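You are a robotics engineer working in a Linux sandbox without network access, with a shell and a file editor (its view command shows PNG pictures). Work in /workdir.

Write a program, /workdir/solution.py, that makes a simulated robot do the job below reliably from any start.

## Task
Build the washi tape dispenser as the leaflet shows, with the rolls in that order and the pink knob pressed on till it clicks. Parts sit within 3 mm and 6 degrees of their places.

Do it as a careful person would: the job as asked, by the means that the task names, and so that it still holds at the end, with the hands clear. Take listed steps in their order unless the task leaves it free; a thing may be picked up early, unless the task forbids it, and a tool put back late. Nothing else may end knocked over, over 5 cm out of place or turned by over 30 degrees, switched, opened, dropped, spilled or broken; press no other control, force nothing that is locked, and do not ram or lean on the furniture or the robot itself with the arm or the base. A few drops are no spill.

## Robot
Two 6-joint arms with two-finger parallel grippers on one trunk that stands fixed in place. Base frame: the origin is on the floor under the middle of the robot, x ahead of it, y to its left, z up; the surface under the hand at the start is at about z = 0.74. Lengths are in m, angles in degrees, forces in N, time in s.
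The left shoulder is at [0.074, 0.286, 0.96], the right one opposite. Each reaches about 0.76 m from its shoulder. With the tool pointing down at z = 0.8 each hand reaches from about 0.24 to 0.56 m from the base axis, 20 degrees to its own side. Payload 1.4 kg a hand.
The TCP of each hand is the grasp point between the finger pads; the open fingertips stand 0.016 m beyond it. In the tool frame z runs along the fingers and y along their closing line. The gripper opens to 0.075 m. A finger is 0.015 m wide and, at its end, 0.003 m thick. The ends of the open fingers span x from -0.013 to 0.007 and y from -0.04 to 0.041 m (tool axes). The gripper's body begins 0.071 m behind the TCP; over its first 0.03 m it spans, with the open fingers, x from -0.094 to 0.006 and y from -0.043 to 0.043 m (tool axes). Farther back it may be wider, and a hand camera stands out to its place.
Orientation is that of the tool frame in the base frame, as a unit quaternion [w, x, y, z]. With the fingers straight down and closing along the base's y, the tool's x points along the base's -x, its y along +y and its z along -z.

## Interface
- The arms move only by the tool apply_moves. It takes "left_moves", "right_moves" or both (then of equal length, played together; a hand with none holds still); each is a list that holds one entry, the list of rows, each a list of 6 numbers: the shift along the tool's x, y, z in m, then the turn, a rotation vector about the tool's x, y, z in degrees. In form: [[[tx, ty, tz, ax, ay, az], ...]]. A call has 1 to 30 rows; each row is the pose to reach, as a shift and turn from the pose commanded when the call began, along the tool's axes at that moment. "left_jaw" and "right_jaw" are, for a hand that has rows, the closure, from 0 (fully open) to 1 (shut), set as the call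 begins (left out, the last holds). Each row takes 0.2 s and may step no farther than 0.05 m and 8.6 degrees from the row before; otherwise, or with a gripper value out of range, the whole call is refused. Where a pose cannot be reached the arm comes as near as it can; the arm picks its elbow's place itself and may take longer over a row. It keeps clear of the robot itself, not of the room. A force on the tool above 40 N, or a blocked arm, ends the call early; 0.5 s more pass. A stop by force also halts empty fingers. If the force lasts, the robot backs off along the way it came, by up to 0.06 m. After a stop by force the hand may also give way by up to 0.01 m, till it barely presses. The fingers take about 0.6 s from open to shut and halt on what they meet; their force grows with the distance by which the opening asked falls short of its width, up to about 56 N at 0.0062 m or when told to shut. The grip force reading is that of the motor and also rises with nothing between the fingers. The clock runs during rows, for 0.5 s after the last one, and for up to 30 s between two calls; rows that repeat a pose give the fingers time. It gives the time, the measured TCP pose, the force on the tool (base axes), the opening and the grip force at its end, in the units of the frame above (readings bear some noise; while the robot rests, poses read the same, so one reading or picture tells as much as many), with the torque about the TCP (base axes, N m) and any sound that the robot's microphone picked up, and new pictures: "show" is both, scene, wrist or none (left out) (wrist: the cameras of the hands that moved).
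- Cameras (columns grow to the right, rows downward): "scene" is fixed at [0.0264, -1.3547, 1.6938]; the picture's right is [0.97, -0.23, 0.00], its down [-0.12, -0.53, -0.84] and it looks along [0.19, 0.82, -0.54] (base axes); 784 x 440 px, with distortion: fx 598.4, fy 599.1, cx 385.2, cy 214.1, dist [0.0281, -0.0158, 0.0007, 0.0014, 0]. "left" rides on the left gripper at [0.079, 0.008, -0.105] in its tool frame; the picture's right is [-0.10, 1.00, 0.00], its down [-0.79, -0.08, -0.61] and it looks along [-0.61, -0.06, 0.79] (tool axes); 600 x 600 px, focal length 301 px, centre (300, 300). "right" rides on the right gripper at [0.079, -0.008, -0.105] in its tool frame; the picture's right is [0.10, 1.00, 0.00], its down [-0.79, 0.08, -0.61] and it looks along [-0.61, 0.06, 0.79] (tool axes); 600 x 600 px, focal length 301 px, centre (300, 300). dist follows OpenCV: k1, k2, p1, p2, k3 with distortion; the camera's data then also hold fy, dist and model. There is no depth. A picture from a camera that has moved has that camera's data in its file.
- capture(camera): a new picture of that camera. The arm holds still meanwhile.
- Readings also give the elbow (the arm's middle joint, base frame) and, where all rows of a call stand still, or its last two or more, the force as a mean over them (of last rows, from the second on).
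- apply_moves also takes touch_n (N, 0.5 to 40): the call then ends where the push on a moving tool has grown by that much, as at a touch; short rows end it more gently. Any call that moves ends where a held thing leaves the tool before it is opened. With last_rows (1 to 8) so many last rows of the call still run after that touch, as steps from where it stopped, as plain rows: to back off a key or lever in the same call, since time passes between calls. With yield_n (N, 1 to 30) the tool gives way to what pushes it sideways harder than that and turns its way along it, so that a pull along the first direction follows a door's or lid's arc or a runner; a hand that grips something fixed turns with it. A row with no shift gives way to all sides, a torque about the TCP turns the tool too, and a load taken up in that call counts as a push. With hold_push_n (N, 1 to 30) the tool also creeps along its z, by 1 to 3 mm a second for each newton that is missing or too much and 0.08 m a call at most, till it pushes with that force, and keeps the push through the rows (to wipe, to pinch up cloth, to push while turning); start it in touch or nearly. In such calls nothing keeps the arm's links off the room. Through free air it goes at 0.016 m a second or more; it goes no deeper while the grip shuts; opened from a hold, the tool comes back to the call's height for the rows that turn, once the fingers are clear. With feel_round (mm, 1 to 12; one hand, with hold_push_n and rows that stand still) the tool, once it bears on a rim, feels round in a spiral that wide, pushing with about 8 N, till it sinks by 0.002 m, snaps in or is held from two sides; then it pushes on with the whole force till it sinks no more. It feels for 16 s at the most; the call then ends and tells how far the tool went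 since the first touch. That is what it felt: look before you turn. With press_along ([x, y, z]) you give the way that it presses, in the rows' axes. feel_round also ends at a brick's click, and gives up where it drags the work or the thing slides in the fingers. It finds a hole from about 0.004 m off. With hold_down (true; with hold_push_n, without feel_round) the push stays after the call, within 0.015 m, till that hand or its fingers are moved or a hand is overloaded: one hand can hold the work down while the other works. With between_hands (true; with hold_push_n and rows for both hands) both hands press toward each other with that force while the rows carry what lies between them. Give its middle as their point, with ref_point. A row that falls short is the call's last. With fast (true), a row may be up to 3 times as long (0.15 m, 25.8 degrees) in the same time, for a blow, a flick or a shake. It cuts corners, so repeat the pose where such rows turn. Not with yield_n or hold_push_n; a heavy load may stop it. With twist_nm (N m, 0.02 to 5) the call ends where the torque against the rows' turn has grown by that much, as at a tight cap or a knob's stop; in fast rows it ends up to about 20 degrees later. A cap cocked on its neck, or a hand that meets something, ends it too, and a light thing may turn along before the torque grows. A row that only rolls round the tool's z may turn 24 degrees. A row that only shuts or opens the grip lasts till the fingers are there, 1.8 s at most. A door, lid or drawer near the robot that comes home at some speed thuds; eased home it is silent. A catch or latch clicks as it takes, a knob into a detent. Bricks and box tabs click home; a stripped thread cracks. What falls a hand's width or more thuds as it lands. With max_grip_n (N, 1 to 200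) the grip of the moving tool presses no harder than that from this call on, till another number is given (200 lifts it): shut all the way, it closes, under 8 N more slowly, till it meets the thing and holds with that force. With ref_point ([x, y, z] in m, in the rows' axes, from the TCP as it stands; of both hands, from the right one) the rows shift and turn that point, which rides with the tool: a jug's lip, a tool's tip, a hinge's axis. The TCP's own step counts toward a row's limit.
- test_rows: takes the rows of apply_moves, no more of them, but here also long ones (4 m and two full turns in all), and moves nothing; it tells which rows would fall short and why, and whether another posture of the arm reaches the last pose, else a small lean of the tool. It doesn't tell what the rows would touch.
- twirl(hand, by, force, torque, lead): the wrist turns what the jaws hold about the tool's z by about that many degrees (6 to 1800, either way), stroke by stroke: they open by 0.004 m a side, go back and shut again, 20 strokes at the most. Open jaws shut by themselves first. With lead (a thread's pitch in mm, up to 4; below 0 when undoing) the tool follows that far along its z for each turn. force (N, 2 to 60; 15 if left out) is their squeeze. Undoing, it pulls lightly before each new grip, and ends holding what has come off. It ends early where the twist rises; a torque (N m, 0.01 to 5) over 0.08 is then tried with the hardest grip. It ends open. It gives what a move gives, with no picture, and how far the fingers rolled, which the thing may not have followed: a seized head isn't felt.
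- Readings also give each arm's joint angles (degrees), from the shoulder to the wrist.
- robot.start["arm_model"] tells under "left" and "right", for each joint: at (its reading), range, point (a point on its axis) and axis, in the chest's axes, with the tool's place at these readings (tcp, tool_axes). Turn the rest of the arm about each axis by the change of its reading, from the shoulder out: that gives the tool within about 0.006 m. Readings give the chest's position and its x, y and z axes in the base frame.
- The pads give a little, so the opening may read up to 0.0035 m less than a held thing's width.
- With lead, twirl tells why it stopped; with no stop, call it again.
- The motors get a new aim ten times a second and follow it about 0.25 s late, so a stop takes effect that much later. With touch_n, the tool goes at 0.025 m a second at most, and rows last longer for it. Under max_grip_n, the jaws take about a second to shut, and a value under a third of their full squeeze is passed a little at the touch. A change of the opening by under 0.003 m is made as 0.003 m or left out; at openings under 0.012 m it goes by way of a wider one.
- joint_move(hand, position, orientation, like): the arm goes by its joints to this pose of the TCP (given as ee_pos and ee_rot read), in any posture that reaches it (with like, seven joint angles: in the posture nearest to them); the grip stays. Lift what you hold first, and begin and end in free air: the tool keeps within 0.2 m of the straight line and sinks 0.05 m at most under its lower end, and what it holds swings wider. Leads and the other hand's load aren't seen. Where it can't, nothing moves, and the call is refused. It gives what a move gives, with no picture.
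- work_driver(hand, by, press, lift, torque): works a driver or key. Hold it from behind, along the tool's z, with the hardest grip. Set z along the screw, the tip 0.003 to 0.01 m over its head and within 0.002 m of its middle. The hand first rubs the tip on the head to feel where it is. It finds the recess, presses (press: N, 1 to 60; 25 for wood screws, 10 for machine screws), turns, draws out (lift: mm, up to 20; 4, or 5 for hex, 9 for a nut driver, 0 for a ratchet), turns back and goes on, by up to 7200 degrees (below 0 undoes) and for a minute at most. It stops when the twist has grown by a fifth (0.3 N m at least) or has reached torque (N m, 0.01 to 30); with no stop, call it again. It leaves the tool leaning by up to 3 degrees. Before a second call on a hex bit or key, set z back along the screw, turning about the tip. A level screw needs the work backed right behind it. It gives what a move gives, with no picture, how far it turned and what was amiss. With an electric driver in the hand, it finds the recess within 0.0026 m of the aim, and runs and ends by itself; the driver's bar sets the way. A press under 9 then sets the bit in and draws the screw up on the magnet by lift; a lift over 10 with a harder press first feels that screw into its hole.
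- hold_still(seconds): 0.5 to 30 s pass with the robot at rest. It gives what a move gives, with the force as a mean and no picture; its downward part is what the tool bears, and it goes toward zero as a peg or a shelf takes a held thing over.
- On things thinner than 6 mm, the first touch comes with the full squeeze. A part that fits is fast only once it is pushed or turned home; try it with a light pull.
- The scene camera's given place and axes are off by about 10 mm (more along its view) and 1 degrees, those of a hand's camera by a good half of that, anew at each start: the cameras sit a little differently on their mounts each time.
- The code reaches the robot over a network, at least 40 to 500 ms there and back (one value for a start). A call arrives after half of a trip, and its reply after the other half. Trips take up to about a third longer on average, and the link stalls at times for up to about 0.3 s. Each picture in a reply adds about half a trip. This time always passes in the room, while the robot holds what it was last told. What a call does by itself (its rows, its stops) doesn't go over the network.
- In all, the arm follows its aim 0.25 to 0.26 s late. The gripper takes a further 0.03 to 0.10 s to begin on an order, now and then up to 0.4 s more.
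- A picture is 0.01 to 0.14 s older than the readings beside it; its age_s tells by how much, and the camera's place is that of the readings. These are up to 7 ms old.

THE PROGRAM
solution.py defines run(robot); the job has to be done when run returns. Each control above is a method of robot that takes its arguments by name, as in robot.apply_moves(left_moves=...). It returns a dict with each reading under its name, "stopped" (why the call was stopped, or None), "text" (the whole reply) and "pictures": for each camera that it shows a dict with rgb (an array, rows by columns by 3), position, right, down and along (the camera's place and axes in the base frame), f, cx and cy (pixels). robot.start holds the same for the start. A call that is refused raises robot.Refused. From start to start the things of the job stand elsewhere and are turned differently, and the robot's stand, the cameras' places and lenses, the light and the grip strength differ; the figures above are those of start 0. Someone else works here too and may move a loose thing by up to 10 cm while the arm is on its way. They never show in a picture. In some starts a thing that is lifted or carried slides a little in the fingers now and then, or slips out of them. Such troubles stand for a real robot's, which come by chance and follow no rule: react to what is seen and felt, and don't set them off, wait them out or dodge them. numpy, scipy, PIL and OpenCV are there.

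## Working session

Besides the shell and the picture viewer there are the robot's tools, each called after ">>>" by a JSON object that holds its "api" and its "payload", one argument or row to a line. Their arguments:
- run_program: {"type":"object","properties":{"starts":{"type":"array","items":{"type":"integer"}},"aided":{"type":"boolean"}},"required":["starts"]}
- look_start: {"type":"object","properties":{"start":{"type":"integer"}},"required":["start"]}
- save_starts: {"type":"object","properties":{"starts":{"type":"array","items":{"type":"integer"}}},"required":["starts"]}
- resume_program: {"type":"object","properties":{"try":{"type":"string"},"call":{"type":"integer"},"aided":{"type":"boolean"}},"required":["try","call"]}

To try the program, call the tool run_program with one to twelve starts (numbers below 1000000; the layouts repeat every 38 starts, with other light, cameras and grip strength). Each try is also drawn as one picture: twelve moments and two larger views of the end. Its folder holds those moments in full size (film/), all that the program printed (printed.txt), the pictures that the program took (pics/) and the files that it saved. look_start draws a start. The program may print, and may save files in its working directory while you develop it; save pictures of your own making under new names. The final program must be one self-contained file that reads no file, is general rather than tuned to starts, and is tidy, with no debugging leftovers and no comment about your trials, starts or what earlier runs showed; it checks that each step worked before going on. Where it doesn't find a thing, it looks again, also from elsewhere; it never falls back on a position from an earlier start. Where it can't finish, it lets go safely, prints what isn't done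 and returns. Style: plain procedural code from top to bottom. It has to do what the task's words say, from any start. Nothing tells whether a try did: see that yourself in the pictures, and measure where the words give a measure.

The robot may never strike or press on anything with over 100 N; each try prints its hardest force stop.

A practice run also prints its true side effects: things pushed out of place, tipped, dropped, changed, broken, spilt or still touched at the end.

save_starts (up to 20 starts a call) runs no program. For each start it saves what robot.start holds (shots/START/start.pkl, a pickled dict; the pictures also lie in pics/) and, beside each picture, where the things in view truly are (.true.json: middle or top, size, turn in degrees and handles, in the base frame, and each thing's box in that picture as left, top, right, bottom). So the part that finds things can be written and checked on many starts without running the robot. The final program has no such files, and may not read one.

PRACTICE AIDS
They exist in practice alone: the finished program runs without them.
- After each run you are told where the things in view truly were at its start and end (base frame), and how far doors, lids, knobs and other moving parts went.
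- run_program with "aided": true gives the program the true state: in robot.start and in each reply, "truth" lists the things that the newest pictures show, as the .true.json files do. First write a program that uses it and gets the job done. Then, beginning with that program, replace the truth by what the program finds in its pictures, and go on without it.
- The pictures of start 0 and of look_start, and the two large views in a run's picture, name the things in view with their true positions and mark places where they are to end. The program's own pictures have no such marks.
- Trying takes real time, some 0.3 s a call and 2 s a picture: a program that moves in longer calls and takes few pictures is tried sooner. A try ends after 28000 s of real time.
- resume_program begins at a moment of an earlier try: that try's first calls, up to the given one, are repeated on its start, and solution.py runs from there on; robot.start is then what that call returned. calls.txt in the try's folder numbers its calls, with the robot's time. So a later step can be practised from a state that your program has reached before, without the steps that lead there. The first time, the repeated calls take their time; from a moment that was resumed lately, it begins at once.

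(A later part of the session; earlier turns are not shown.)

```bash
cd /workdir && cat src/d_world.py src/z_debug.py
```

```text
# ---------------------------------------------------------------- what is known of the room

things = {}    # name: its kind, what it is on (a hand, the base or None for the table) and its pose there
fixtures = []  # (solids, pose) of all that stays where it is
sounds = []    # what the microphone has picked up


def tool_at(hand, q):
    """Where the tool truly is at the joint angles q."""
    arm = arms[hand]
    return arm["true_foot"] @ links(q + arm["offsets"])[3]


def angles_for(hand, T):
    arm = arms[hand]
    return angles(inv(arm["true_foot"]) @ T) - arm["offsets"]


def tool(hand):
    return tool_at(hand, arms[hand]["q"])


def leeway(hand, q):
    """Degrees to the nearest joint limit; below zero where the pose is out of reach."""
    stretched = q[..., 2] + arms[hand]["offsets"][2] - LOW[2]
    return np.minimum(np.minimum(q - LOW, HIGH - q).min(-1), stretched) / DEG


def frame_of(holder):
    return np.eye(4) if holder is None else things["base"]["pose"] if holder == "base" else tool(holder)


def where(name):
    thing = things[name]
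    return frame_of(thing["on"]) @ thing["pose"]


def record(name, T, on=None):
    things[name].update(on=on, pose=inv(frame_of(on)) @ T)


def held_by(hand):
    return next((name for name, thing in things.items() if thing["on"] == hand), None)


def lose(name):
    things[name].update(last=where(name), on=None, pose=None)


def arm_scene(hand, q, width):
    arm = arms[hand]
    elbow, forearm, wrist, T = [arm["true_foot"] @ link for link in links(q + arm["offsets"])]
    return hand_scene(T, width) + [(WRIST, wrist), (ARM_LINK, forearm), (ARM_LINK, elbow)]


def room(*without):
    """The scene without the arms and without the named things."""
    return fixtures + [(thing["kind"]["solids"], where(name)) for name, thing in things.items()
                       if name not in without and thing["pose"] is not None]


def obstacles(hand, *without):
    """All that this arm has to keep clear of."""
    other = arms[OTHER[hand]]
    return room(*without, held_by(hand)) + arm_scene(OTHER[hand], other["q"], other["width"])


def clearance(points, scene, enough=0.04):
    """How near each set of points (..., n, 3) comes to the scene."""
    flat = points.reshape(-1, 3)
    gap = np.full(len(flat), enough)
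    low, high = flat.min(0), flat.max(0)
    for solids, T in scene:
        for body in solids:
            corners = carry(T, body["corners"])
            a, b = corners.min(0) - enough, corners.max(0) + enough
            if (a < high).all() and (b > low).all():
                i = np.flatnonzero(((flat > a) & (flat < b)).all(1))
                gap[i] = np.minimum(gap[i], outside(body, (flat[i] - T[:3, 3]) @ T[:3, :3]))
    return gap.reshape(points.shape[:-1])


def hand_clearance(tools, width, scene):
    """The hand's least gap to the scene, less an allowance that grows with the distance from the fingertips."""
    points = hand_skin(width)
    allowance = 0.06 * np.hypot(points[:, 0], points[:, 2] - 0.016)
    return (clearance(carry(tools, points), scene) - allowance).min(-1)


def arm_clearance(hand, q, width, scene, load=None):
    """The same for the whole arm at the joint angles q, with the points of what it holds."""
    arm = arms[hand]
    _, forearm, wrist, tools = [arm["true_foot"] @ link for link in links(q + arm["offsets"])]
    points = np.concatenate([carry(wrist, WRIST_SKIN), carry(forearm, LINK_SKIN)], -2)
    gap = np.minimum(hand_clearance(tools, width, scene), clearance(points, scene).min(-1) - 0.01)
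    return gap if load is None else np.minimum(gap, clearance(carry(tools, load), scene).min(-1))


def load_of(hand):
    held = things.get(held_by(hand))
    return held and carry(held["pose"], held["kind"]["skin"])


# ---------------------------------------------------------------- moving

FRICTION = np.array([0.29, 0.40, 0.25, 0.28, 0.22, 0.22]) * DEG  # by so much a joint trails its aim
STIFFNESS = np.array([75, 75, 75, 14, 12, 10])  # N m per radian
BACKLASH = np.array([0.12, 0, 0, 0, 0, 0]) * DEG


class Failed(Exception):
    """A step did not work."""


def read_pose(reply, hand):
    w, x, y, z = reply[hand + "_ee_rot"]
    T = shift(*reply[hand + "_ee_pos"])
    T[:3, :3] = Rotation.from_quat([x, y, z, w]).as_matrix()
    return T


def read_camera(picture):
    T = shift(*picture["position"])
    T[:3, :3] = Rotation.from_matrix(np.c_[picture["right"], picture["down"], picture["along"]]).as_matrix()
    return T


def note(reply):
    """Takes in the readings of a reply. A picture's data give the tool's turn with more digits."""
    sounds.append(str(reply.get("heard", "")))
    for hand, arm in arms.items():
        T = read_pose(reply, hand)
        if hand in reply["pictures"]:
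            T[:3, :3] = read_camera(reply["pictures"][hand])[:3, :3] @ arm["given_mount"][:3, :3].T
        arm["motors"] = angles(inv(arm["foot"]) @ T)
        arm["q"] = np.clip(arm["q"], arm["motors"] - BACKLASH, arm["motors"] + BACKLASH)
        arm["width"] = reply[hand + "_gripper_width"]
        arm["squeeze"] = reply[hand + "_grasp_force"]
        arm["force"] = np.array(reply[hand + "_contact_force"])


def take_aim(robot, hand):
    """Commands the arm to be where it is, so that the commanded pose is known."""
    arm = arms[hand]
    T = arm["foot"] @ links(arm["motors"])[3]
    x, y, z, w = Rotation.from_matrix(T[:3, :3]).as_quat().tolist()
    arm["aim"] = arm["motors"]
    try:
        note(robot.joint_move(hand=hand, position=T[:3, 3].tolist(), orientation=[w, x, y, z]))
    except robot.Refused:
        pass


def rows_to(hand, aims):
    """The rows that take the arm's aim to these joint angles."""
    return [(unpose(inv(links(arms[hand]["aim"])[3]) @ links(aims)[3]) / ([1] * 3 + [DEG] * 3)).tolist()]


def send(robot, hand, aims, pace=1.0, rest=1, **options):
    """Sends the arm's aim through these joint angles. Returns the last reply."""
    arm = arms[hand]
    pace = min(pace, 0.4) if held_by(hand) else pace
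    stride, swing = 0.046 * pace, 8 * DEG * min(1, 2 * pace)
    way = [arm["aim"]]
    for aim in aims:
        for n in range(1, 200):
            steps = np.linspace(way[-1], aim, n + 1)
            poses = links(steps)[3]
            moves = unpose(inv(poses[:-1]) @ poses[1:]) / ([stride] * 3 + [swing] * 3)
            if max(np.linalg.norm(moves.reshape(-1, 3), axis=1).max(), abs(aim - way[-1]).max() / n / swing) <= 1:
                break
        way += list(steps[1:])
    way = np.array(way[1:] + way[-1:] * rest)
    for first in range(0, len(way), 30):
        part = way[first:first + 30]
        reply = robot.apply_moves(**{hand + "_moves": rows_to(hand, part)}, **options)
        arm["aim"] = part[-1]
        note(reply)
        log_reply(hand, reply)
        if reply["stopped"]:
            arm["aim"] = arm["motors"]
        if "out of reach" in reply["text"]:
            take_aim(robot, hand)
            raise Failed("out of reach")
        name = held_by(hand)
        if name and (arm["width"] < things[name]["width"] - 5 * MM or "left the tool" in str(reply["stopped"])):
            lose(name)
            raise Failed(f"the {name} slipped out of the fingers")
        if reply["stopped"]:
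            break
    return reply


def follow(robot, hand, path, **options):
    """Moves the joints along a path, aiming ahead by what their friction holds back."""
    arm = arms[hand]
    q, lead, aims = arm["q"], np.clip(arm["aim"] - arm["q"], -2 * FRICTION, 2 * FRICTION), []
    for target in path:
        way = np.sign(target - q) * (abs(target - q) > 0.03 * DEG)
        sticking = np.maximum(way * lead - FRICTION, 0) * np.exp(-abs(target - q) / (0.7 * DEG))
        lead = np.where(way == 0, lead, way * (FRICTION + sticking))
        aims.append(target + lead)
        q = target
    return send(robot, hand, aims, **options)


def slide(robot, hand, T, **options):
    """Moves the tool in a straight line."""
    start = tool(hand)
    x = unpose(inv(start) @ T)
    path = angles_for(hand, between(start, T, int(np.linalg.norm(x[:3]) / 0.02 + np.linalg.norm(x[3:]) / 0.1) + 1))
    if leeway(hand, path).min() < min(-3, leeway(hand, arms[hand]["q"]) - 1):
        raise Failed("out of reach")
    return follow(robot, hand, path, **options)


def settle(robot, hand, T, within=0.7 * MM, tries=4):
    """Nudges the tool till the readings show it at T."""
    for _ in range(tries):
        if np.linalg.norm((tool(hand) - T)[:3, 3]) < within:
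            return
        slide(robot, hand, T)


def set_jaw(robot, hand, width, force=None):
    """Opens the fingers to a width; with a force, shuts them on what is between them."""
    options = {hand + "_jaw": float(np.clip(1 - width / FULL_OPENING, 0, 1)), "max_grip_n": force or 200}
    return send(robot, hand, [arms[hand]["aim"]], rest=5 if force else 1, **options)


def route(hand, goal):
    """Joint angles to pass through on a clear way to the joint angles goal."""
    arm = arms[hand]
    start, scene, load = arm["q"], obstacles(hand), load_of(hand)
    ends = np.array([start, goal])
    end_gaps = arm_clearance(hand, ends, arm["width"], scene, load)
    tools = tool_at(hand, ends)
    raised = [angles_for(hand, shift(z=up) @ tools) for up in (0.03, 0.07, 0.12)]
    backed = [angles_for(hand, tools @ shift(z=-back)) for back in (0.04, 0.09)]
    ways = [[]] + [[(q[0] + q[1]) / 2] for q in raised] + [list(q) for q in raised + backed]
    ways += [[a[0], b[1]] for a in raised + backed for b in raised + backed if a is not b]
    for tuck in (0.2, 0.5, 1):
        ways += [[q[0], *q + tuck * (arm["park"] - q) * [0, 1, 1, 1, 0, 0], q[1]] for q in [ends] + raised + backed]
    best_gap, best = -1, None
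    for way in ways:
        stops = np.array([start, *way, goal])
        if way and leeway(hand, stops[1:-1]).min() < 0:
            continue
        q = np.vstack([np.linspace(a, b, int(abs(b - a).max() / (2.5 * DEG)) + 3) for a, b in zip(stops, stops[1:])])
        away = np.linalg.norm(tool_at(hand, q)[:, None, :3, 3] - tools[:, :3, 3], axis=2)
        wanted = np.minimum(0.018, (end_gaps - MM + 0.15 * away).min(1))
        gap = (arm_clearance(hand, q, arm["width"], scene, load) - wanted).min()
        if gap > best_gap:
            best_gap, best = gap, stops[1:]
        if gap >= 0:
            break
    if best_gap < -0.008:
        raise Failed("no clear way")
    return best


def travel(robot, hand, T):
    """Takes the tool to T, clear of all that is known."""
    goal = angles_for(hand, T)
    if leeway(hand, goal) < -1:
        raise Failed("out of reach")
    reply = follow(robot, hand, np.repeat(route(hand, goal), 2, axis=0), rest=0)
    if not reply["stopped"] and abs(arms[hand]["motors"] - goal).max() > DEG:
        reply = send(robot, hand, [arms[hand]["aim"]])
    if reply["stopped"]:
        raise Failed("stopped on the way: " + reply["stopped"])
    if np.linalg.norm((tool(hand) - T)[:3, 3]) > 0.01:
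        take_aim(robot, hand)
        raise Failed("the arm fell short")


def come_down(robot, hand, T):
    """Takes the tool to T, the last part of the way straight down."""
    above = shift(z=[0.03, 0.02, 0.01, 0]) @ T
    travel(robot, hand, above[np.argmax(leeway(hand, angles_for(hand, above)) > 0)])
    slide(robot, hand, T)


def park(robot, hand):
    if abs(arms[hand]["q"] - arms[hand]["park"]).max() > 3 * DEG:
        travel(robot, hand, tool_at(hand, arms[hand]["park"]))


# DEBUG
import pickle, time, os
np.set_printoptions(precision=2, suppress=True, linewidth=200)
DBG = dict(n=0, f=None, t0=time.time(), clock=0, calls=0, truth={})
def log(*a):
    if DBG['f'] is None: DBG['f'] = open('log.txt', 'w', buffering=1)
    print(f"[{DBG['calls']} {DBG['clock']:.0f}s {time.time()-DBG['t0']:.0f}r]", *[round(float(x), 2) if isinstance(x, (float, np.floating)) else x for x in a], file=DBG['f'])
def log_reply(hand, reply):
    DBG['clock'] = reply['clock']
    extra = [l for l in reply['text'].split('\n') if not l.startswith(('left_', 'right_', 'chest', 'clock', 'left joints allow', 'right joints allow', 'stops so far'))]
    if extra: log('TEXT', hand, extra)
    a = arms[hand]
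    with open('moves.txt', 'a') as f: print(DBG['calls'], hand, *np.r_[a['motors'] / DEG, (a['aim'] - a['motors']) / DEG, a['force'], reply[hand + '_torque'], tool(hand)[:3, 3] / MM, a['width'] / MM, reply[hand + '_grasp_force']].round(2), file=f)
def log_view(view):
    view['n'] = DBG['n']; DBG['n'] += 1
    log('VIEW', view['n'], view['hand'])
    cv2.imwrite(f"v{view['n']:03d}.jpg", view['image'][::-1, ::-1, ::-1].clip(0, 255).astype(np.uint8), [1, 95])
    state = dict(view={k: v for k, v in view.items() if k != 'image'}, things={n: {k: v for k, v in t.items() if k != 'kind'} for n, t in things.items()},
                 arms={h: {k: v for k, v in a.items() if k != 'views'} for h, a in arms.items()}, fixtures=[([k for k, v in globals().items() if v is s][0], T) for s, T in fixtures], calls=DBG['calls'])
    pickle.dump(state, open(f"v{view['n']:03d}.pkl", 'wb'))
    return view
def log_fit(view, T, points, good):
    if 'n' not in view: return
    with open(f"v{view['n']:03d}.fit", 'ab') as f: pickle.dump((pixels(view, carry(inv(view['camera']) @ T, points)), good), f)
def dp(T): return unpose(T) / ([MM] * 3 + [DEG] * 3)
def dump_state():
    pickle.dump(dict(things={n: {k: v for k, v in t.items() if k != 'kind'} for n, t in things.items()}, arms={h: {k: v for k, v in a.items() if k != 'views'} for h, a in arms.items()},
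                fixtures=[([k for k, v in globals().items() if v is s][0], T) for s, T in fixtures]), open(f"state{DBG['calls']:03d}.pkl", 'wb'))
    log('STATE', DBG['calls'])
class Counting:
    def __init__(s, r): s.r = r; s.start = r.start; s.Refused = r.Refused
    def __getattr__(s, k):
        f = getattr(s.r, k)
        def g(*a, **b):
            DBG['calls'] += 1
            return f(*a, **b)
        return g
```

```bash
cd /workdir && sed -n 1,290p src/h_hands.py
```

```text
# ---------------------------------------------------------------- picking and placing

SEARCH = np.array([(0, 0), (0, 1), (0, 0), (0, -1), (1.5, 0.5), (-1.5, 0.5), (0, 2.5), (0, 0), (2.5, 1), (-2.5, 1),
                   (0, -2.5), (0, 4), (2, 3), (-2, 3), (2, -2), (-2, -2)]) * MM
KNOB_WAY = ((19, 6, 12), (14, 6, 12), (5, 6, 12), (4, -6, 12), (2, -3, 0), (1, 0, 0))  # mm out, mm up and degrees of tilt


def close_views(robot, hand, point, count):
    """Views of a point from unlike sides, each with the point clear of the fingers."""
    turns = products(rz(np.arange(-80, 81, 20)), ry(-np.arange(-30, 61, 10)) @ DOWN)
    tools = shift(*point) @ products(turns, shift(z=[-0.13, -0.2]))
    q = angles_for(hand, tools)
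    able = (leeway(hand, q) > 4) & (tools[:, 2, 3] > BOARD_TOP + 0.11)
    if able.any():
        able[able] = arm_clearance(hand, q[able], arms[hand]["width"], obstacles(hand), load_of(hand)) > 0.02
    tools, cost = tools[able], (0.3 * reach_cost(hand, tools, UP) + 3 * tools[:, 2, 2] + 8 * distance(tools, shift(*point)))[able]
    views = []
    for _ in range(count if able.any() else 0):
        target = tools[cost.argmin()]
        cost = cost + 3 * np.exp(-distance(tools @ arms[hand]["mount"], target @ arms[hand]["mount"]) / 0.08)
        views.append(look_from(robot, hand, target))
    return [view for view in views if view is not None]


def nearest_hands(T):
    return sorted(HANDS, key=lambda hand: (held_by(hand) is not None, -SIDE[hand] * (T - where("base"))[1, 3]))


def agreed(views, name, T):
    """A pose near T that suits several views, and how sure that is."""
    for view in views + views[:1]:
        fitted, sureness = measure(view, name, T, (6, 6, 6, 8, 8, 8), search=True)
        T = fitted if sureness > 0.3 else T
    return np.mean(sorted(measure(view, name, T, (1.5, 1.5, 1.5, 1, 1, 1))[1] for view in views)[-2:]), T


def pin_down(robot, hand, name, T):
    """Looks closely around the pose T for a part, however it lies. Returns those views; its pose is noted if it shows."""
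    what = things[name]["kind"]
    views = close_views(robot, hand, np.r_[T[:2, 3], BOARD_TOP], 3)
    best_sureness = 0.55
    for stage in range(3 if len(views) > 1 else 0):
        if stage == 0:
            candidates = [T, where("base") @ GOALS[name]]
        else:
            rests, heights = (what["rests"], [0]) if stage == 1 else (what["rests"] + what["leans"], [0, 0.016, 0.03, 0.055])
            candidates = [U for _, U in sightings(views, name, rests, heights)[:6]]
        for sureness, U in [agreed(views, name, U) for U in candidates]:
            log("agreed", name, stage, sureness, dp(U))
            if sureness > best_sureness:
                best_sureness, things[name]["pose"] = sureness, U
        if best_sureness > 0.75:
            break
    return views


def find(robot, name):
    """Searches for a part that is not where it was: near that place first, then all over the table."""
    thing = things[name]
    for hand in nearest_hands(thing["last"]):
        park(robot, OTHER[hand])
        set_jaw(robot, hand, FULL_OPENING)
        views = pin_down(robot, hand, name, thing["last"])
        if thing["pose"] is None:
            views += overviews(robot, hand)
            for _, T in sightings(views, name, thing["kind"]["rests"] + thing["kind"]["leans"])[:2]:
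                if thing["pose"] is None:
                    pin_down(robot, hand, name, T)
        if thing["pose"] is not None:
            return
    raise Failed(f"the {name} is not in sight")


def assembly():
    """The names and solids of the base and of the cheeks in it."""
    cheeks = [name for name in ("left cheek", "right cheek") if things[name]["on"] == "base"]
    return ["base"] + cheeks, BASE["solids"] + [moved(body, GOALS[name][:3, 3]) for name in cheeks for body in CHEEK["solids"]]


def see_base(view):
    """Measures where the base stands, by its own edges and those of the cheeks in it."""
    names, solids = assembly()
    others = surroundings(view, *names)
    T, share = fit(view, solids, where("base"), others, (3, 3, 2, 1, 1, 1.5), reaches=(10, 5, 3))
    log("base", share, dp(inv(where("base")) @ T))
    if share < 0.78:
        far, far_share = fit(view, solids, where("base"), others, (8, 8, 3, 1, 1, 4), reaches=(26, 18, 10, 5, 3))
        log("base wide", far_share, dp(inv(where("base")) @ far))
        if far_share > share + 0.05:
            T, share = far, far_share
    things["base"]["seen"] = share > 0.45
    if not things["base"]["seen"]:
        raise Failed("the base is not where it was")
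    record("base", T)


def find_base_again(robot):
    """Searches for the base around its last place."""
    names, solids = assembly()
    last, steps = where("base"), np.arange(-0.11, 0.111, 0.003)
    candidates = products(shift(*np.meshgrid(steps, steps)).reshape(-1, 4, 4) @ last, rz(np.arange(-30, 31, 3)))
    for hand in nearest_hands(last):
        park(robot, OTHER[hand])
        for view in close_views(robot, hand, last[:3, 3], 3):
            record("base", last)
            record("base", best_of(view, solids, last, candidates, surroundings(view, *names)))
            try:
                return see_base(view)
            except Failed:
                record("base", last)
    raise Failed("the base is not in sight")


def see_grip(view, name, least_share=0.6):
    """Measures how a part sits in the fingers; False if that does not show. A large slip has to suit the picture better."""
    hand, solids, others = view["hand"], things[name]["kind"]["solids"], surroundings(view, name)
    T, share = fit(view, solids, where(name), others, (1.5, 0.7, 1.5, 1, 3, 1), tool(hand), (4, 3))
    log("grip", name, share, dp(inv(tool(hand)) @ T @ inv(things[name]["pose"])))
    if share < 0.9:
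        slipped, wide_share = fit(view, solids, where(name), others, (6, 0.7, 6, 1, 12, 1), tool(hand), (22, 16, 10, 5, 3))
        log("grip wide", name, wide_share, dp(inv(tool(hand)) @ slipped @ inv(things[name]["pose"])))
        if wide_share > share + 0.08:
            T, share = slipped, wide_share
    if share > least_share:
        record(name, T, hand)
    return share > least_share


def inspect(robot, hand, name, near):
    """Holds a part before the bare board, close to the pose near, and measures how it sits in the fingers."""
    arm, grip, scene = arms[hand], things[name]["pose"], obstacles(hand)
    steps = np.arange(-0.12, 0.121, 0.03)
    tools = products(shift(*np.meshgrid(steps, steps, (0, 0.03))).reshape(-1, 4, 4) @ near @ inv(grip), ry([0, 12]))
    tools = tools[leeway(hand, angles_for(hand, tools)) > 1]
    tools = tools[arm_clearance(hand, angles_for(hand, tools), arm["width"], scene, load_of(hand)) > 0.012]
    margin = 0.02 * np.c_[np.cos(np.arange(60)), np.sin(np.arange(60)), np.zeros(60)]
    sights = carry(inv(arm["mount"]) @ grip, things[name]["kind"]["inner"][:60]) + margin
    sights /= np.linalg.norm(sights, axis=1, keepdims=True)
    merits = []
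    for T in tools:
        camera = T @ arm["mount"]
        bare = abs(cast(scene[2:], camera[:3, 3], sights @ camera[:3, :3].T)[1] - np.log(SLATE)).max(1) < 0.01
        merits.append(bare.mean() - np.linalg.norm(unpose(inv(T @ grip) @ near) * [1.2, 1.2, 1.2, 0.3, 0.3, 0.3]))
    if merits:
        travel(robot, hand, tools[np.argmax(merits)])
    see_grip(snap(robot, hand), name)


def look_before_grasp(robot, hand, name, hold):
    """Brings the open fingers over a part and measures where it is."""
    set_jaw(robot, hand, hold["opening"])
    planned = where(name)
    for _ in range(3):
        expected = where(name)
        travel(robot, hand, shift(*hold["retreat"]) @ expected @ hold["tool"])
        view = snap(robot, hand)
        T, sureness = measure(view, name, expected, (5, 5, 1.5, 4, 4, 5), search=True)
        if sureness < 0.5:
            lose(name)
            raise Failed(f"the {name} is not where it was")
        record(name, T)
        other_way = turned_round(view, name, T)
        if other_way is not None:
            record(name, other_way)
            raise Failed(f"the {name} lies the other way round")
        if distance(T, planned) > 0.014:
            raise Failed(f"the {name} has moved")
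        if distance(T, expected) < 5 * MM:
            return


def pick(robot, hand, name, hold):
    park(robot, OTHER[hand])
    things[name]["tried"].append((hand, hold["key"]))
    look_before_grasp(robot, hand, name, hold)
    target = where(name) @ hold["tool"]
    slide(robot, hand, target)
    settle(robot, hand, target, 1.6 * MM, 2)
    log("at grasp", dp(inv(target) @ tool(hand)))
    if distance(target, tool(hand)) > 7 * MM:
        raise Failed(f"the fingers do not get round the {name}")
    set_jaw(robot, hand, 0, things[name]["kind"]["squeeze"])
    width = arms[hand]["width"]
    log("width", width / MM, hold["width"] / MM)
    least, most = (hold["width"] - 8 * MM, hold["opening"] - 2 * MM) if "aligned" in hold else (hold["width"] - 5 * MM, hold["width"] + 3 * MM)
    if not least < width < most:
        lose(name)
        raise Failed(f"the fingers missed the {name}")
    x, _, z, _, pitch, _ = unpose(inv(tool(hand)) @ target)
    things[name].update(on=hand, width=min(width, hold["width"]), pose=pose([x, 0, z, 0, pitch, 0]) @ inv(hold["tool"]))
    draw_off(robot, hand)
    slide(robot, hand, shift(*hold["retreat"]) @ tool(hand))
    if "aligned" in hold and arms[hand]["width"] < hold["width"] + 2 * MM:
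        things[name]["pose"] = pose([x, 0, z, 0, pitch, 0]) @ inv(hold["aligned"])


def offset(name):
    """How far a part is from its goal, along the base's axes."""
    return (inv(where("base")) @ where(name) - GOALS[name])[:3, 3]


def draw_off(robot, hand):
    """If the hand has the dowel or the knob part of the way on, it draws it off along the axle."""
    name = held_by(hand)
    if name in ("dowel", "knob"):
        x, y, z = offset(name)
        out = things[name]["kind"]["approach"][1]
        if np.hypot(x, z) < 0.015 and -0.3 < y / out < 0.97:
            slide(robot, hand, shift(*where("base")[:3, :3] @ [0, out - y, 0]) @ tool(hand), pace=0.2)


def present_hold(hand):
    return dict(tool=inv(things[held_by(hand)]["pose"]), width=arms[hand]["width"])


def carrying_pose(hand, name, T, approach, play):
    """The part's pose, alike to T by symmetry, at which the hand that has it is most at ease."""
    return best_hold(hand, name, T, present_hold(hand), approach, play) @ things[name]["pose"]


def bring_to(robot, hand, name, T, move=slide, **options):
    return move(robot, hand, T @ inv(things[name]["pose"]), **options)


def let_go(robot, hand, name, play, on=None):
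    """Opens the fingers by some play and lifts the hand away."""
    record(name, where(name), on)
    set_jaw(robot, hand, arms[hand]["width"] + play)
    slide(robot, hand, shift(*way_out(name, tool(hand))) @ tool(hand))


def set_down(robot, hand, name, place):
    T = carrying_pose(hand, name, place, UP, PLAY)
    if T[2, 3] > BOARD_TOP + 0.03:
        inspect(robot, hand, name, shift(z=0.03) @ T)
    bring_to(robot, hand, name, shift(z=0.015) @ T, come_down)
    see_grip(snap(robot, hand), name)
    bring_to(robot, hand, name, shift(z=-MM) @ T)
    log("set down", dp(inv(shift(*T[:3, 3])) @ where(name) @ inv(T) @ shift(*T[:3, 3])))
    if (where(name) - T)[2, 3] > 8 * MM:
        fixtures.append((BUMP, shift(*T[:2, 3], BOARD_TOP)))
        raise Failed(f"something lies where the {name} was to be set down")
    let_go(robot, hand, name, PLAY)


def put_away(robot, hand):
    name = held_by(hand)
    set_down(robot, hand, name, parking_place(hand, name, present_hold(hand)))


def entry(name, end, aside):
    """A part's way into its place, in the base's frame: one end of its foot goes in first and finds the end wall."""
    axis, half, foot, depth, tilt = things[name]["kind"]["tenon"]
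    along, across = np.eye(3)[axis] * end, np.eye(3)[1 - axis]
    edge = shift(*(half * along + [0, 0, foot]))
    sunk, past = depth - min(2 * half * np.sin(tilt * DEG) + MM, 6 * MM), (1.5, 4.5)[axis]
    stages = np.array([(1, -2.5, depth + 5 * MM), (1, -2.5, sunk), (1, past, sunk - MM), (0.5, 0.7 * past, sunk / 2 - 2.5 * MM), (0, 0, -4 * MM)])
    steps = [stages[0]] + [step for a, b, n in zip(stages, stages[1:], (5, 4, 3, 3)) for step in np.linspace(a, b, n + 1)[1:]]
    return np.array([shift(*(along * inward * MM * bool(tilt) + across * aside + [0, 0, height])) @ GOALS[name] @ edge
                     @ pose(np.r_[0, 0, 0, np.cross([0, 0, 1], along) * lean * tilt * DEG]) @ inv(edge) for lean, inward, height in steps])


def is_seated(name):
    """Whether a part stands in its mortise, pocket or slot."""
    X = inv(where("base")) @ where(name)
    return np.linalg.norm(offset(name)) < 3.5 * MM and abs(X[1, 1]) > 0.988 and (name in ROLLS or X[2, 2] > 0.988)


def seat(robot, hand, name):
    """Lowers a part into its mortise, pocket or slot."""
    goal = where("base") @ GOALS[name]
    spin = inv(goal) @ carrying_pose(hand, name, goal, UP, 3 * MM)

    def tools(poses):
        return where("base") @ poses @ spin @ inv(things[name]["pose"])

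    end = min((1, -1), key=lambda end: reach_cost(hand, tools(entry(name, end, 0)[0]), UP))
    for aside in np.array([0, 0, 0.5, -0.5, 0, 1, -1, 0.5, -0.5, 1.5, -1.5, 0]) * MM:
        inspect(robot, hand, name, shift(z=0.012) @ where("base") @ entry(name, end, 0)[0] @ spin)
        come_down(robot, hand, shift(z=0.008) @ tools(entry(name, end, 0)[0]))
        view = snap(robot, hand)
        see_base(view)
        see_grip(view, name, 0.8)
        way = tools(entry(name, end, aside))
        follow(robot, hand, angles_for(hand, np.concatenate([way[:1], way])))
        view = snap(robot, hand)
        see_base(view)
        log("down", name, aside / MM, offset(name) / MM, arms[hand]["force"])
```

```bash
cd /workdir && sed -n 290,550p src/h_hands.py
```

```text
        log("down", name, aside / MM, offset(name) / MM, arms[hand]["force"])
        if offset(name)[2] < 4 * MM:
            break
        slide(robot, hand, shift(z=0.012) @ way[0])
    else:
        raise Failed(f"the {name} does not go in")
    let_go(robot, hand, name, 4 * MM if name in ROLLS else 11 * MM, "base")
    things[name]["pose"] = GOALS[name]
    view = snap(robot, hand)
    see_base(view)
    T, sureness = measure(view, name, where(name), (1, 1, 2, 3, 3, 3))
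    log("seated", name, sureness, dp(inv(where(name)) @ T))
    record(name, T)
    if sureness < 0.28 or not is_seated(name):
        lose(name)
        raise Failed(f"the {name} is not in its place")
    things[name].update(on="base", pose=GOALS[name])


def axle_pose(out, x=0.0, z=0.0):
    """The dowel's pose in the base's frame, so far out of its place; its tip is off by x and z at the right cheek."""
    hole = shift(AXLE_X, CHEEK_Y, AXLE_Z)
    return hole @ turn(2, x / (2 * CHEEK_Y)) @ turn(0, -z / (2 * CHEEK_Y)) @ inv(hole) @ shift(y=out) @ GOALS["dowel"]


def peg_shows(view):
    """Whether the dowel's peg stands well out of the right cheek: it is brighter than what lies on both sides of it."""
    cheek, _ = measure(view, "right cheek", where("right cheek"), (0.5, 4, 0.7, 7, 0.7, 1), search=True)
    X = inv(view["camera"]) @ cheek
    x, _, z = inv(X)[:3, 3]
    spots = np.array([(across + k, y, 4.2) for across in (-8, 0, 8) for k in (-1, 0, 1) for y in (-12, -12.5, -13)]) * MM
    one_side, peg, other_side = sample(view["image"], pixels(view, carry(X @ turn(1, np.arctan2(x, z)), spots))).reshape(3, -1).mean(1)
    log("peg", peg / max(one_side, other_side), (cheek - where("right cheek"))[:3, 3] / MM)
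    return peg > 1.15 * max(one_side, other_side)


def thread(robot, hand, name):
    """Pushes the dowel through the cheeks and rolls. Where it sticks, it is drawn back and aimed a little aside.

    The right cheek gives way to a light push, so the right hand's camera watches the dowel come through it.
    """
    goal = where("base") @ GOALS[name]
    spin = inv(goal) @ carrying_pose(hand, name, goal, DOWEL["approach"], 3 * MM)

    def tool_for(out, x=0.0, z=0.0):
        return where("base") @ (shift(x, 0, z) @ axle_pose(out) if out > 0.13 else axle_pose(out, x, z)) @ spin @ inv(things[name]["pose"])

    inspect(robot, hand, name, shift(z=0.02) @ where("base") @ axle_pose(0.18) @ spin)
    travel(robot, hand, tool_for(0.18))
    view = snap(robot, hand)
    see_base(view)
    see_grip(view, name)
    slide(robot, hand, tool_for(0.175))
    for out in (0.16, 0.142, 0.11, 0.08, 0.05, 0.026, 0.014):
        for x, z in SEARCH:
            slide(robot, hand, tool_for(out, x, z), pace=0.2)
            view = snap(robot, hand)
            see_base(view)
            if out > 0.15:
                see_grip(view, name)
            log("dowel at", out, dp(inv(where("base") @ GOALS[name] @ spin) @ where(name)), arms[hand]["force"])
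            if offset(name)[1] < out + 3.5 * MM:
                break
            slide(robot, hand, tool_for(offset(name)[1] + 0.008), pace=0.2)
        else:
            raise Failed("the dowel does not go through")
    beside = where("base") @ shift(0, -0.03, 0.015) @ GOALS["knob"]
    travel(robot, "right", best_hold("right", "knob", beside, KNOB_GRASPS[5], (0, 0, 0)))
    for k, (x, z) in enumerate(SEARCH):
        slide(robot, hand, tool_for(-min(k + 1, 6) * MM, x, z + 0.5 * MM), pace=0.2)
        log("dowel at", 0, dp(inv(where("base") @ GOALS[name] @ spin) @ where(name)), arms[hand]["force"])
        if peg_shows(snap(robot, "right")):
            break
        slide(robot, hand, tool_for(0.016), pace=0.2)
        see_base(snap(robot, hand))
    else:
        raise Failed("the dowel does not go through the right cheek")
    let_go(robot, hand, name, 11 * MM, "base")
    things[name]["pose"] = GOALS[name]


def back_dowel(robot):
    """The left hand takes the dowel by its head and holds it home, to bear the push on the knob."""
    holds = [hold for hold in DOWEL["grasps"] if hold["final"]]
    costs, _ = hold_costs("left", dict(DOWEL, grasps=holds), where("dowel")[None], room("dowel"), UP, PLAY)
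    hold = holds[np.argmin(costs[0] + [hold["cost"] for hold in holds])]
    set_jaw(robot, "left", hold["width"] + PLAY)
    travel(robot, "left", shift(*UP) @ best_hold("left", "dowel", where("dowel"), hold))
    view = snap(robot, "left")
    see_base(view)
    T, sureness = measure(view, "dowel", where("dowel"), (0.7, 5, 0.7, 0.5, 0.1, 0.5), search=True)
    out = max(0, (T - where("dowel"))[1, 3]) * (sureness > 0.4)
    home = best_hold("left", "dowel", where("dowel"), hold)
    slide(robot, "left", shift(y=out) @ home)
    settle(robot, "left", shift(y=out) @ home, MM)
    set_jaw(robot, "left", 0, DOWEL["squeeze"])
    if abs(arms["left"]["width"] - hold["width"]) > 4 * MM:
        raise Failed("the fingers missed the dowel's head")
    if out > 2 * MM:
        slide(robot, "left", home, pace=0.1)


def push_together(robot, rests, force):
    """From their aims at rest, both hands push toward each other along the dowel's axis. False if they were stopped."""
    aims = {}
    for hand, arm in arms.items():
        point = inv(tool(hand)) @ where("dowel")
        levers = ((tool_at(hand, arm["q"] + 1e-5 * np.eye(6)) - tool(hand)) @ point)[:, :3, 3] / 1e-5
        aims[hand] = rests[hand] + levers @ where("base")[:3, :3] @ [0, -SIDE[hand], -0.1] * force / STIFFNESS
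    steps = min(28, 3 + int(max(abs(aims[hand] - arms[hand]["aim"]).max() for hand in HANDS) / DEG))
    shares = np.minimum(np.arange(1, steps + 3) / steps, 1)[:, None]
    reply = robot.apply_moves(**{hand + "_moves": rows_to(hand, arm["aim"] + shares * (aims[hand] - arm["aim"])) for hand, arm in arms.items()})
    note(reply)
    for hand, arm in arms.items():
        arm["aim"] = aims[hand]
        log_reply(hand, reply)
        if reply["stopped"]:
            take_aim(robot, hand)
    return not reply["stopped"]


def press(robot, hand, name):
    """Brings the knob onto the dowel's peg and presses it on till it clicks.

    Tilted, the knob wipes down over the peg's tip till the tip drops into its hole. Then it is set straight.
    """
    goal = where("base") @ GOALS[name]
    spin = inv(goal) @ carrying_pose(hand, name, goal, KNOB["approach"], 3 * MM)
    mouth = GOALS[name] @ shift(y=8.75 * MM)

    def tool_for(x, out, z, tilt):
        return where("base") @ shift(x * MM, -out * MM, z * MM) @ about(mouth, rx(-tilt)) @ GOALS[name] @ spin @ inv(things[name]["pose"])

    inspect(robot, hand, name, shift(0, -0.03, 0.02) @ goal @ spin)
    come_down(robot, hand, tool_for(0, 27, 0, 0))
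    back_dowel(robot)
    backing = tool("left")
    sounds.clear()
    for k, aside in enumerate((0, 0, -2, 2, -3.5, 3.5)):
        slide(robot, hand, tool_for(0, 24, 0, 0), pace=0.3)
        view = snap(robot, hand)
        see_base(view)
        if not peg_shows(view) and k > 0:
            record("dowel", where("dowel"))
            raise Failed("the dowel is not home")
        if not see_grip(view, name, 0.55) and k > 0:
            raise Failed("the knob has turned in the fingers")
        way = angles_for(hand, np.array([tool_for(aside, *stage) for stage in KNOB_WAY]))
        follow(robot, hand, way[:2], pace=0.3)
        follow(robot, hand, way[2:], pace=0.05)
        _, y, z = offset(name)
        log("peck", aside, offset(name) / MM, (tool("left") - backing)[1, 3] / MM)
        if np.hypot(min(0, y - (tool("left") - backing)[1, 3]), 1.5 * z) < 6.2 * MM:
            rests = {side: arms[side]["aim"] for side in HANDS}
            for force in range(8, 33, 4):
                if not push_together(robot, rests, force) or clicked():
                    break
                log("push", force, offset(name) / MM, arms["left"]["force"], arms["right"]["force"])
            push_together(robot, rests, 0)
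        if clicked():
            break
    else:
        raise Failed("the knob does not click on")
    let_go(robot, hand, name, PLAY, "base")
    things[name]["pose"] = GOALS[name]
    lift_clear(robot, "left")


def clicked():
    return any("snap" in sound or "click" in sound for sound in sounds)


# ---------------------------------------------------------------- the job

def lift_clear(robot, hand):
    """Raises a hand that is down among the things or close to the trunk. Fingers shut on what they do not carry open first."""
    arm = arms[hand]
    take_aim(robot, hand)
    cramped = arm_clearance(hand, arm["q"], arm["width"], fixtures[:1]) < 0.01
    if cramped or tool(hand)[2, 3] < BOARD_TOP + 0.09:
        if arm["squeeze"] > 3 and not held_by(hand):
            set_jaw(robot, hand, arm["width"] + 8 * MM)
        draw_off(robot, hand)
        for way in (shift(0.03 * cramped, 0, 0.035) @ tool(hand), tool(hand) @ shift(z=-0.035)):
            if leeway(hand, angles_for(hand, way)) > -2:
                return slide(robot, hand, way)


def recover(robot):
    """After a failed step: frees the hands and makes sure of the base."""
    for hand in sorted(HANDS, key=lambda hand: held_by(hand) is None):
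        lift_clear(robot, hand)
    if not things["base"]["seen"]:
        find_base_again(robot)
    for hand in HANDS:
        if held_by(hand):
            park(robot, OTHER[hand])
            put_away(robot, hand)


def advance(robot, name):
    """Takes a part, or an earlier one that has left its place, to its place or a step nearer to it."""
    name = next(key for key in GOALS if key == name or things[key]["on"] != "base")
    part = (in_the_way(name) + [name])[0]
    if things[part]["pose"] is None:
        find(robot, part)
        if "tenon" in things[part]["kind"] and is_seated(part):
            things[part].update(on="base", pose=GOALS[part])
            return
    hand, hold, stop = plan(part) or askew_plan(robot, part)
    pick(robot, hand, part, hold)
    if part != name or "aligned" in hold:
        put_away(robot, hand)
    elif stop is not None:
        set_down(robot, hand, part, stop)
    else:
        {"dowel": thread, "knob": press}.get(name, seat)(robot, hand, name)


def install(robot, name):
    trouble = None
    for _ in range(24):
        try:
            if trouble:
                recover(robot)
            trouble = None
            advance(robot, name)
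        except (Failed, robot.Refused) as why:
            log("FAILED", why)
            trouble = why
        if things[name]["on"] == "base" and not trouble:
            return dump_state()
    raise Failed(trouble or f"the {name} does not get to its place")


def withdraw(robot):
    """Sets down what the hands still hold and parks them."""
    for step in (lift_clear, put_away, put_away, park):
        for hand in HANDS:
            try:
                if step is not put_away or held_by(hand):
                    step(robot, hand)
            except (Failed, robot.Refused) as why:
                log("FAILED", why)
                continue


def run(robot):
    begin(robot)
    try:
        survey(robot)
        dump_state()
        for name in GOALS:
            install(robot, name)
    except (Failed, robot.Refused) as why:
        log("GAVE UP", why)
        print(f"Stopped, as {why}. Not in place:", ", ".join(name for name in GOALS if things[name]["on"] != "base"))
    withdraw(robot)
```

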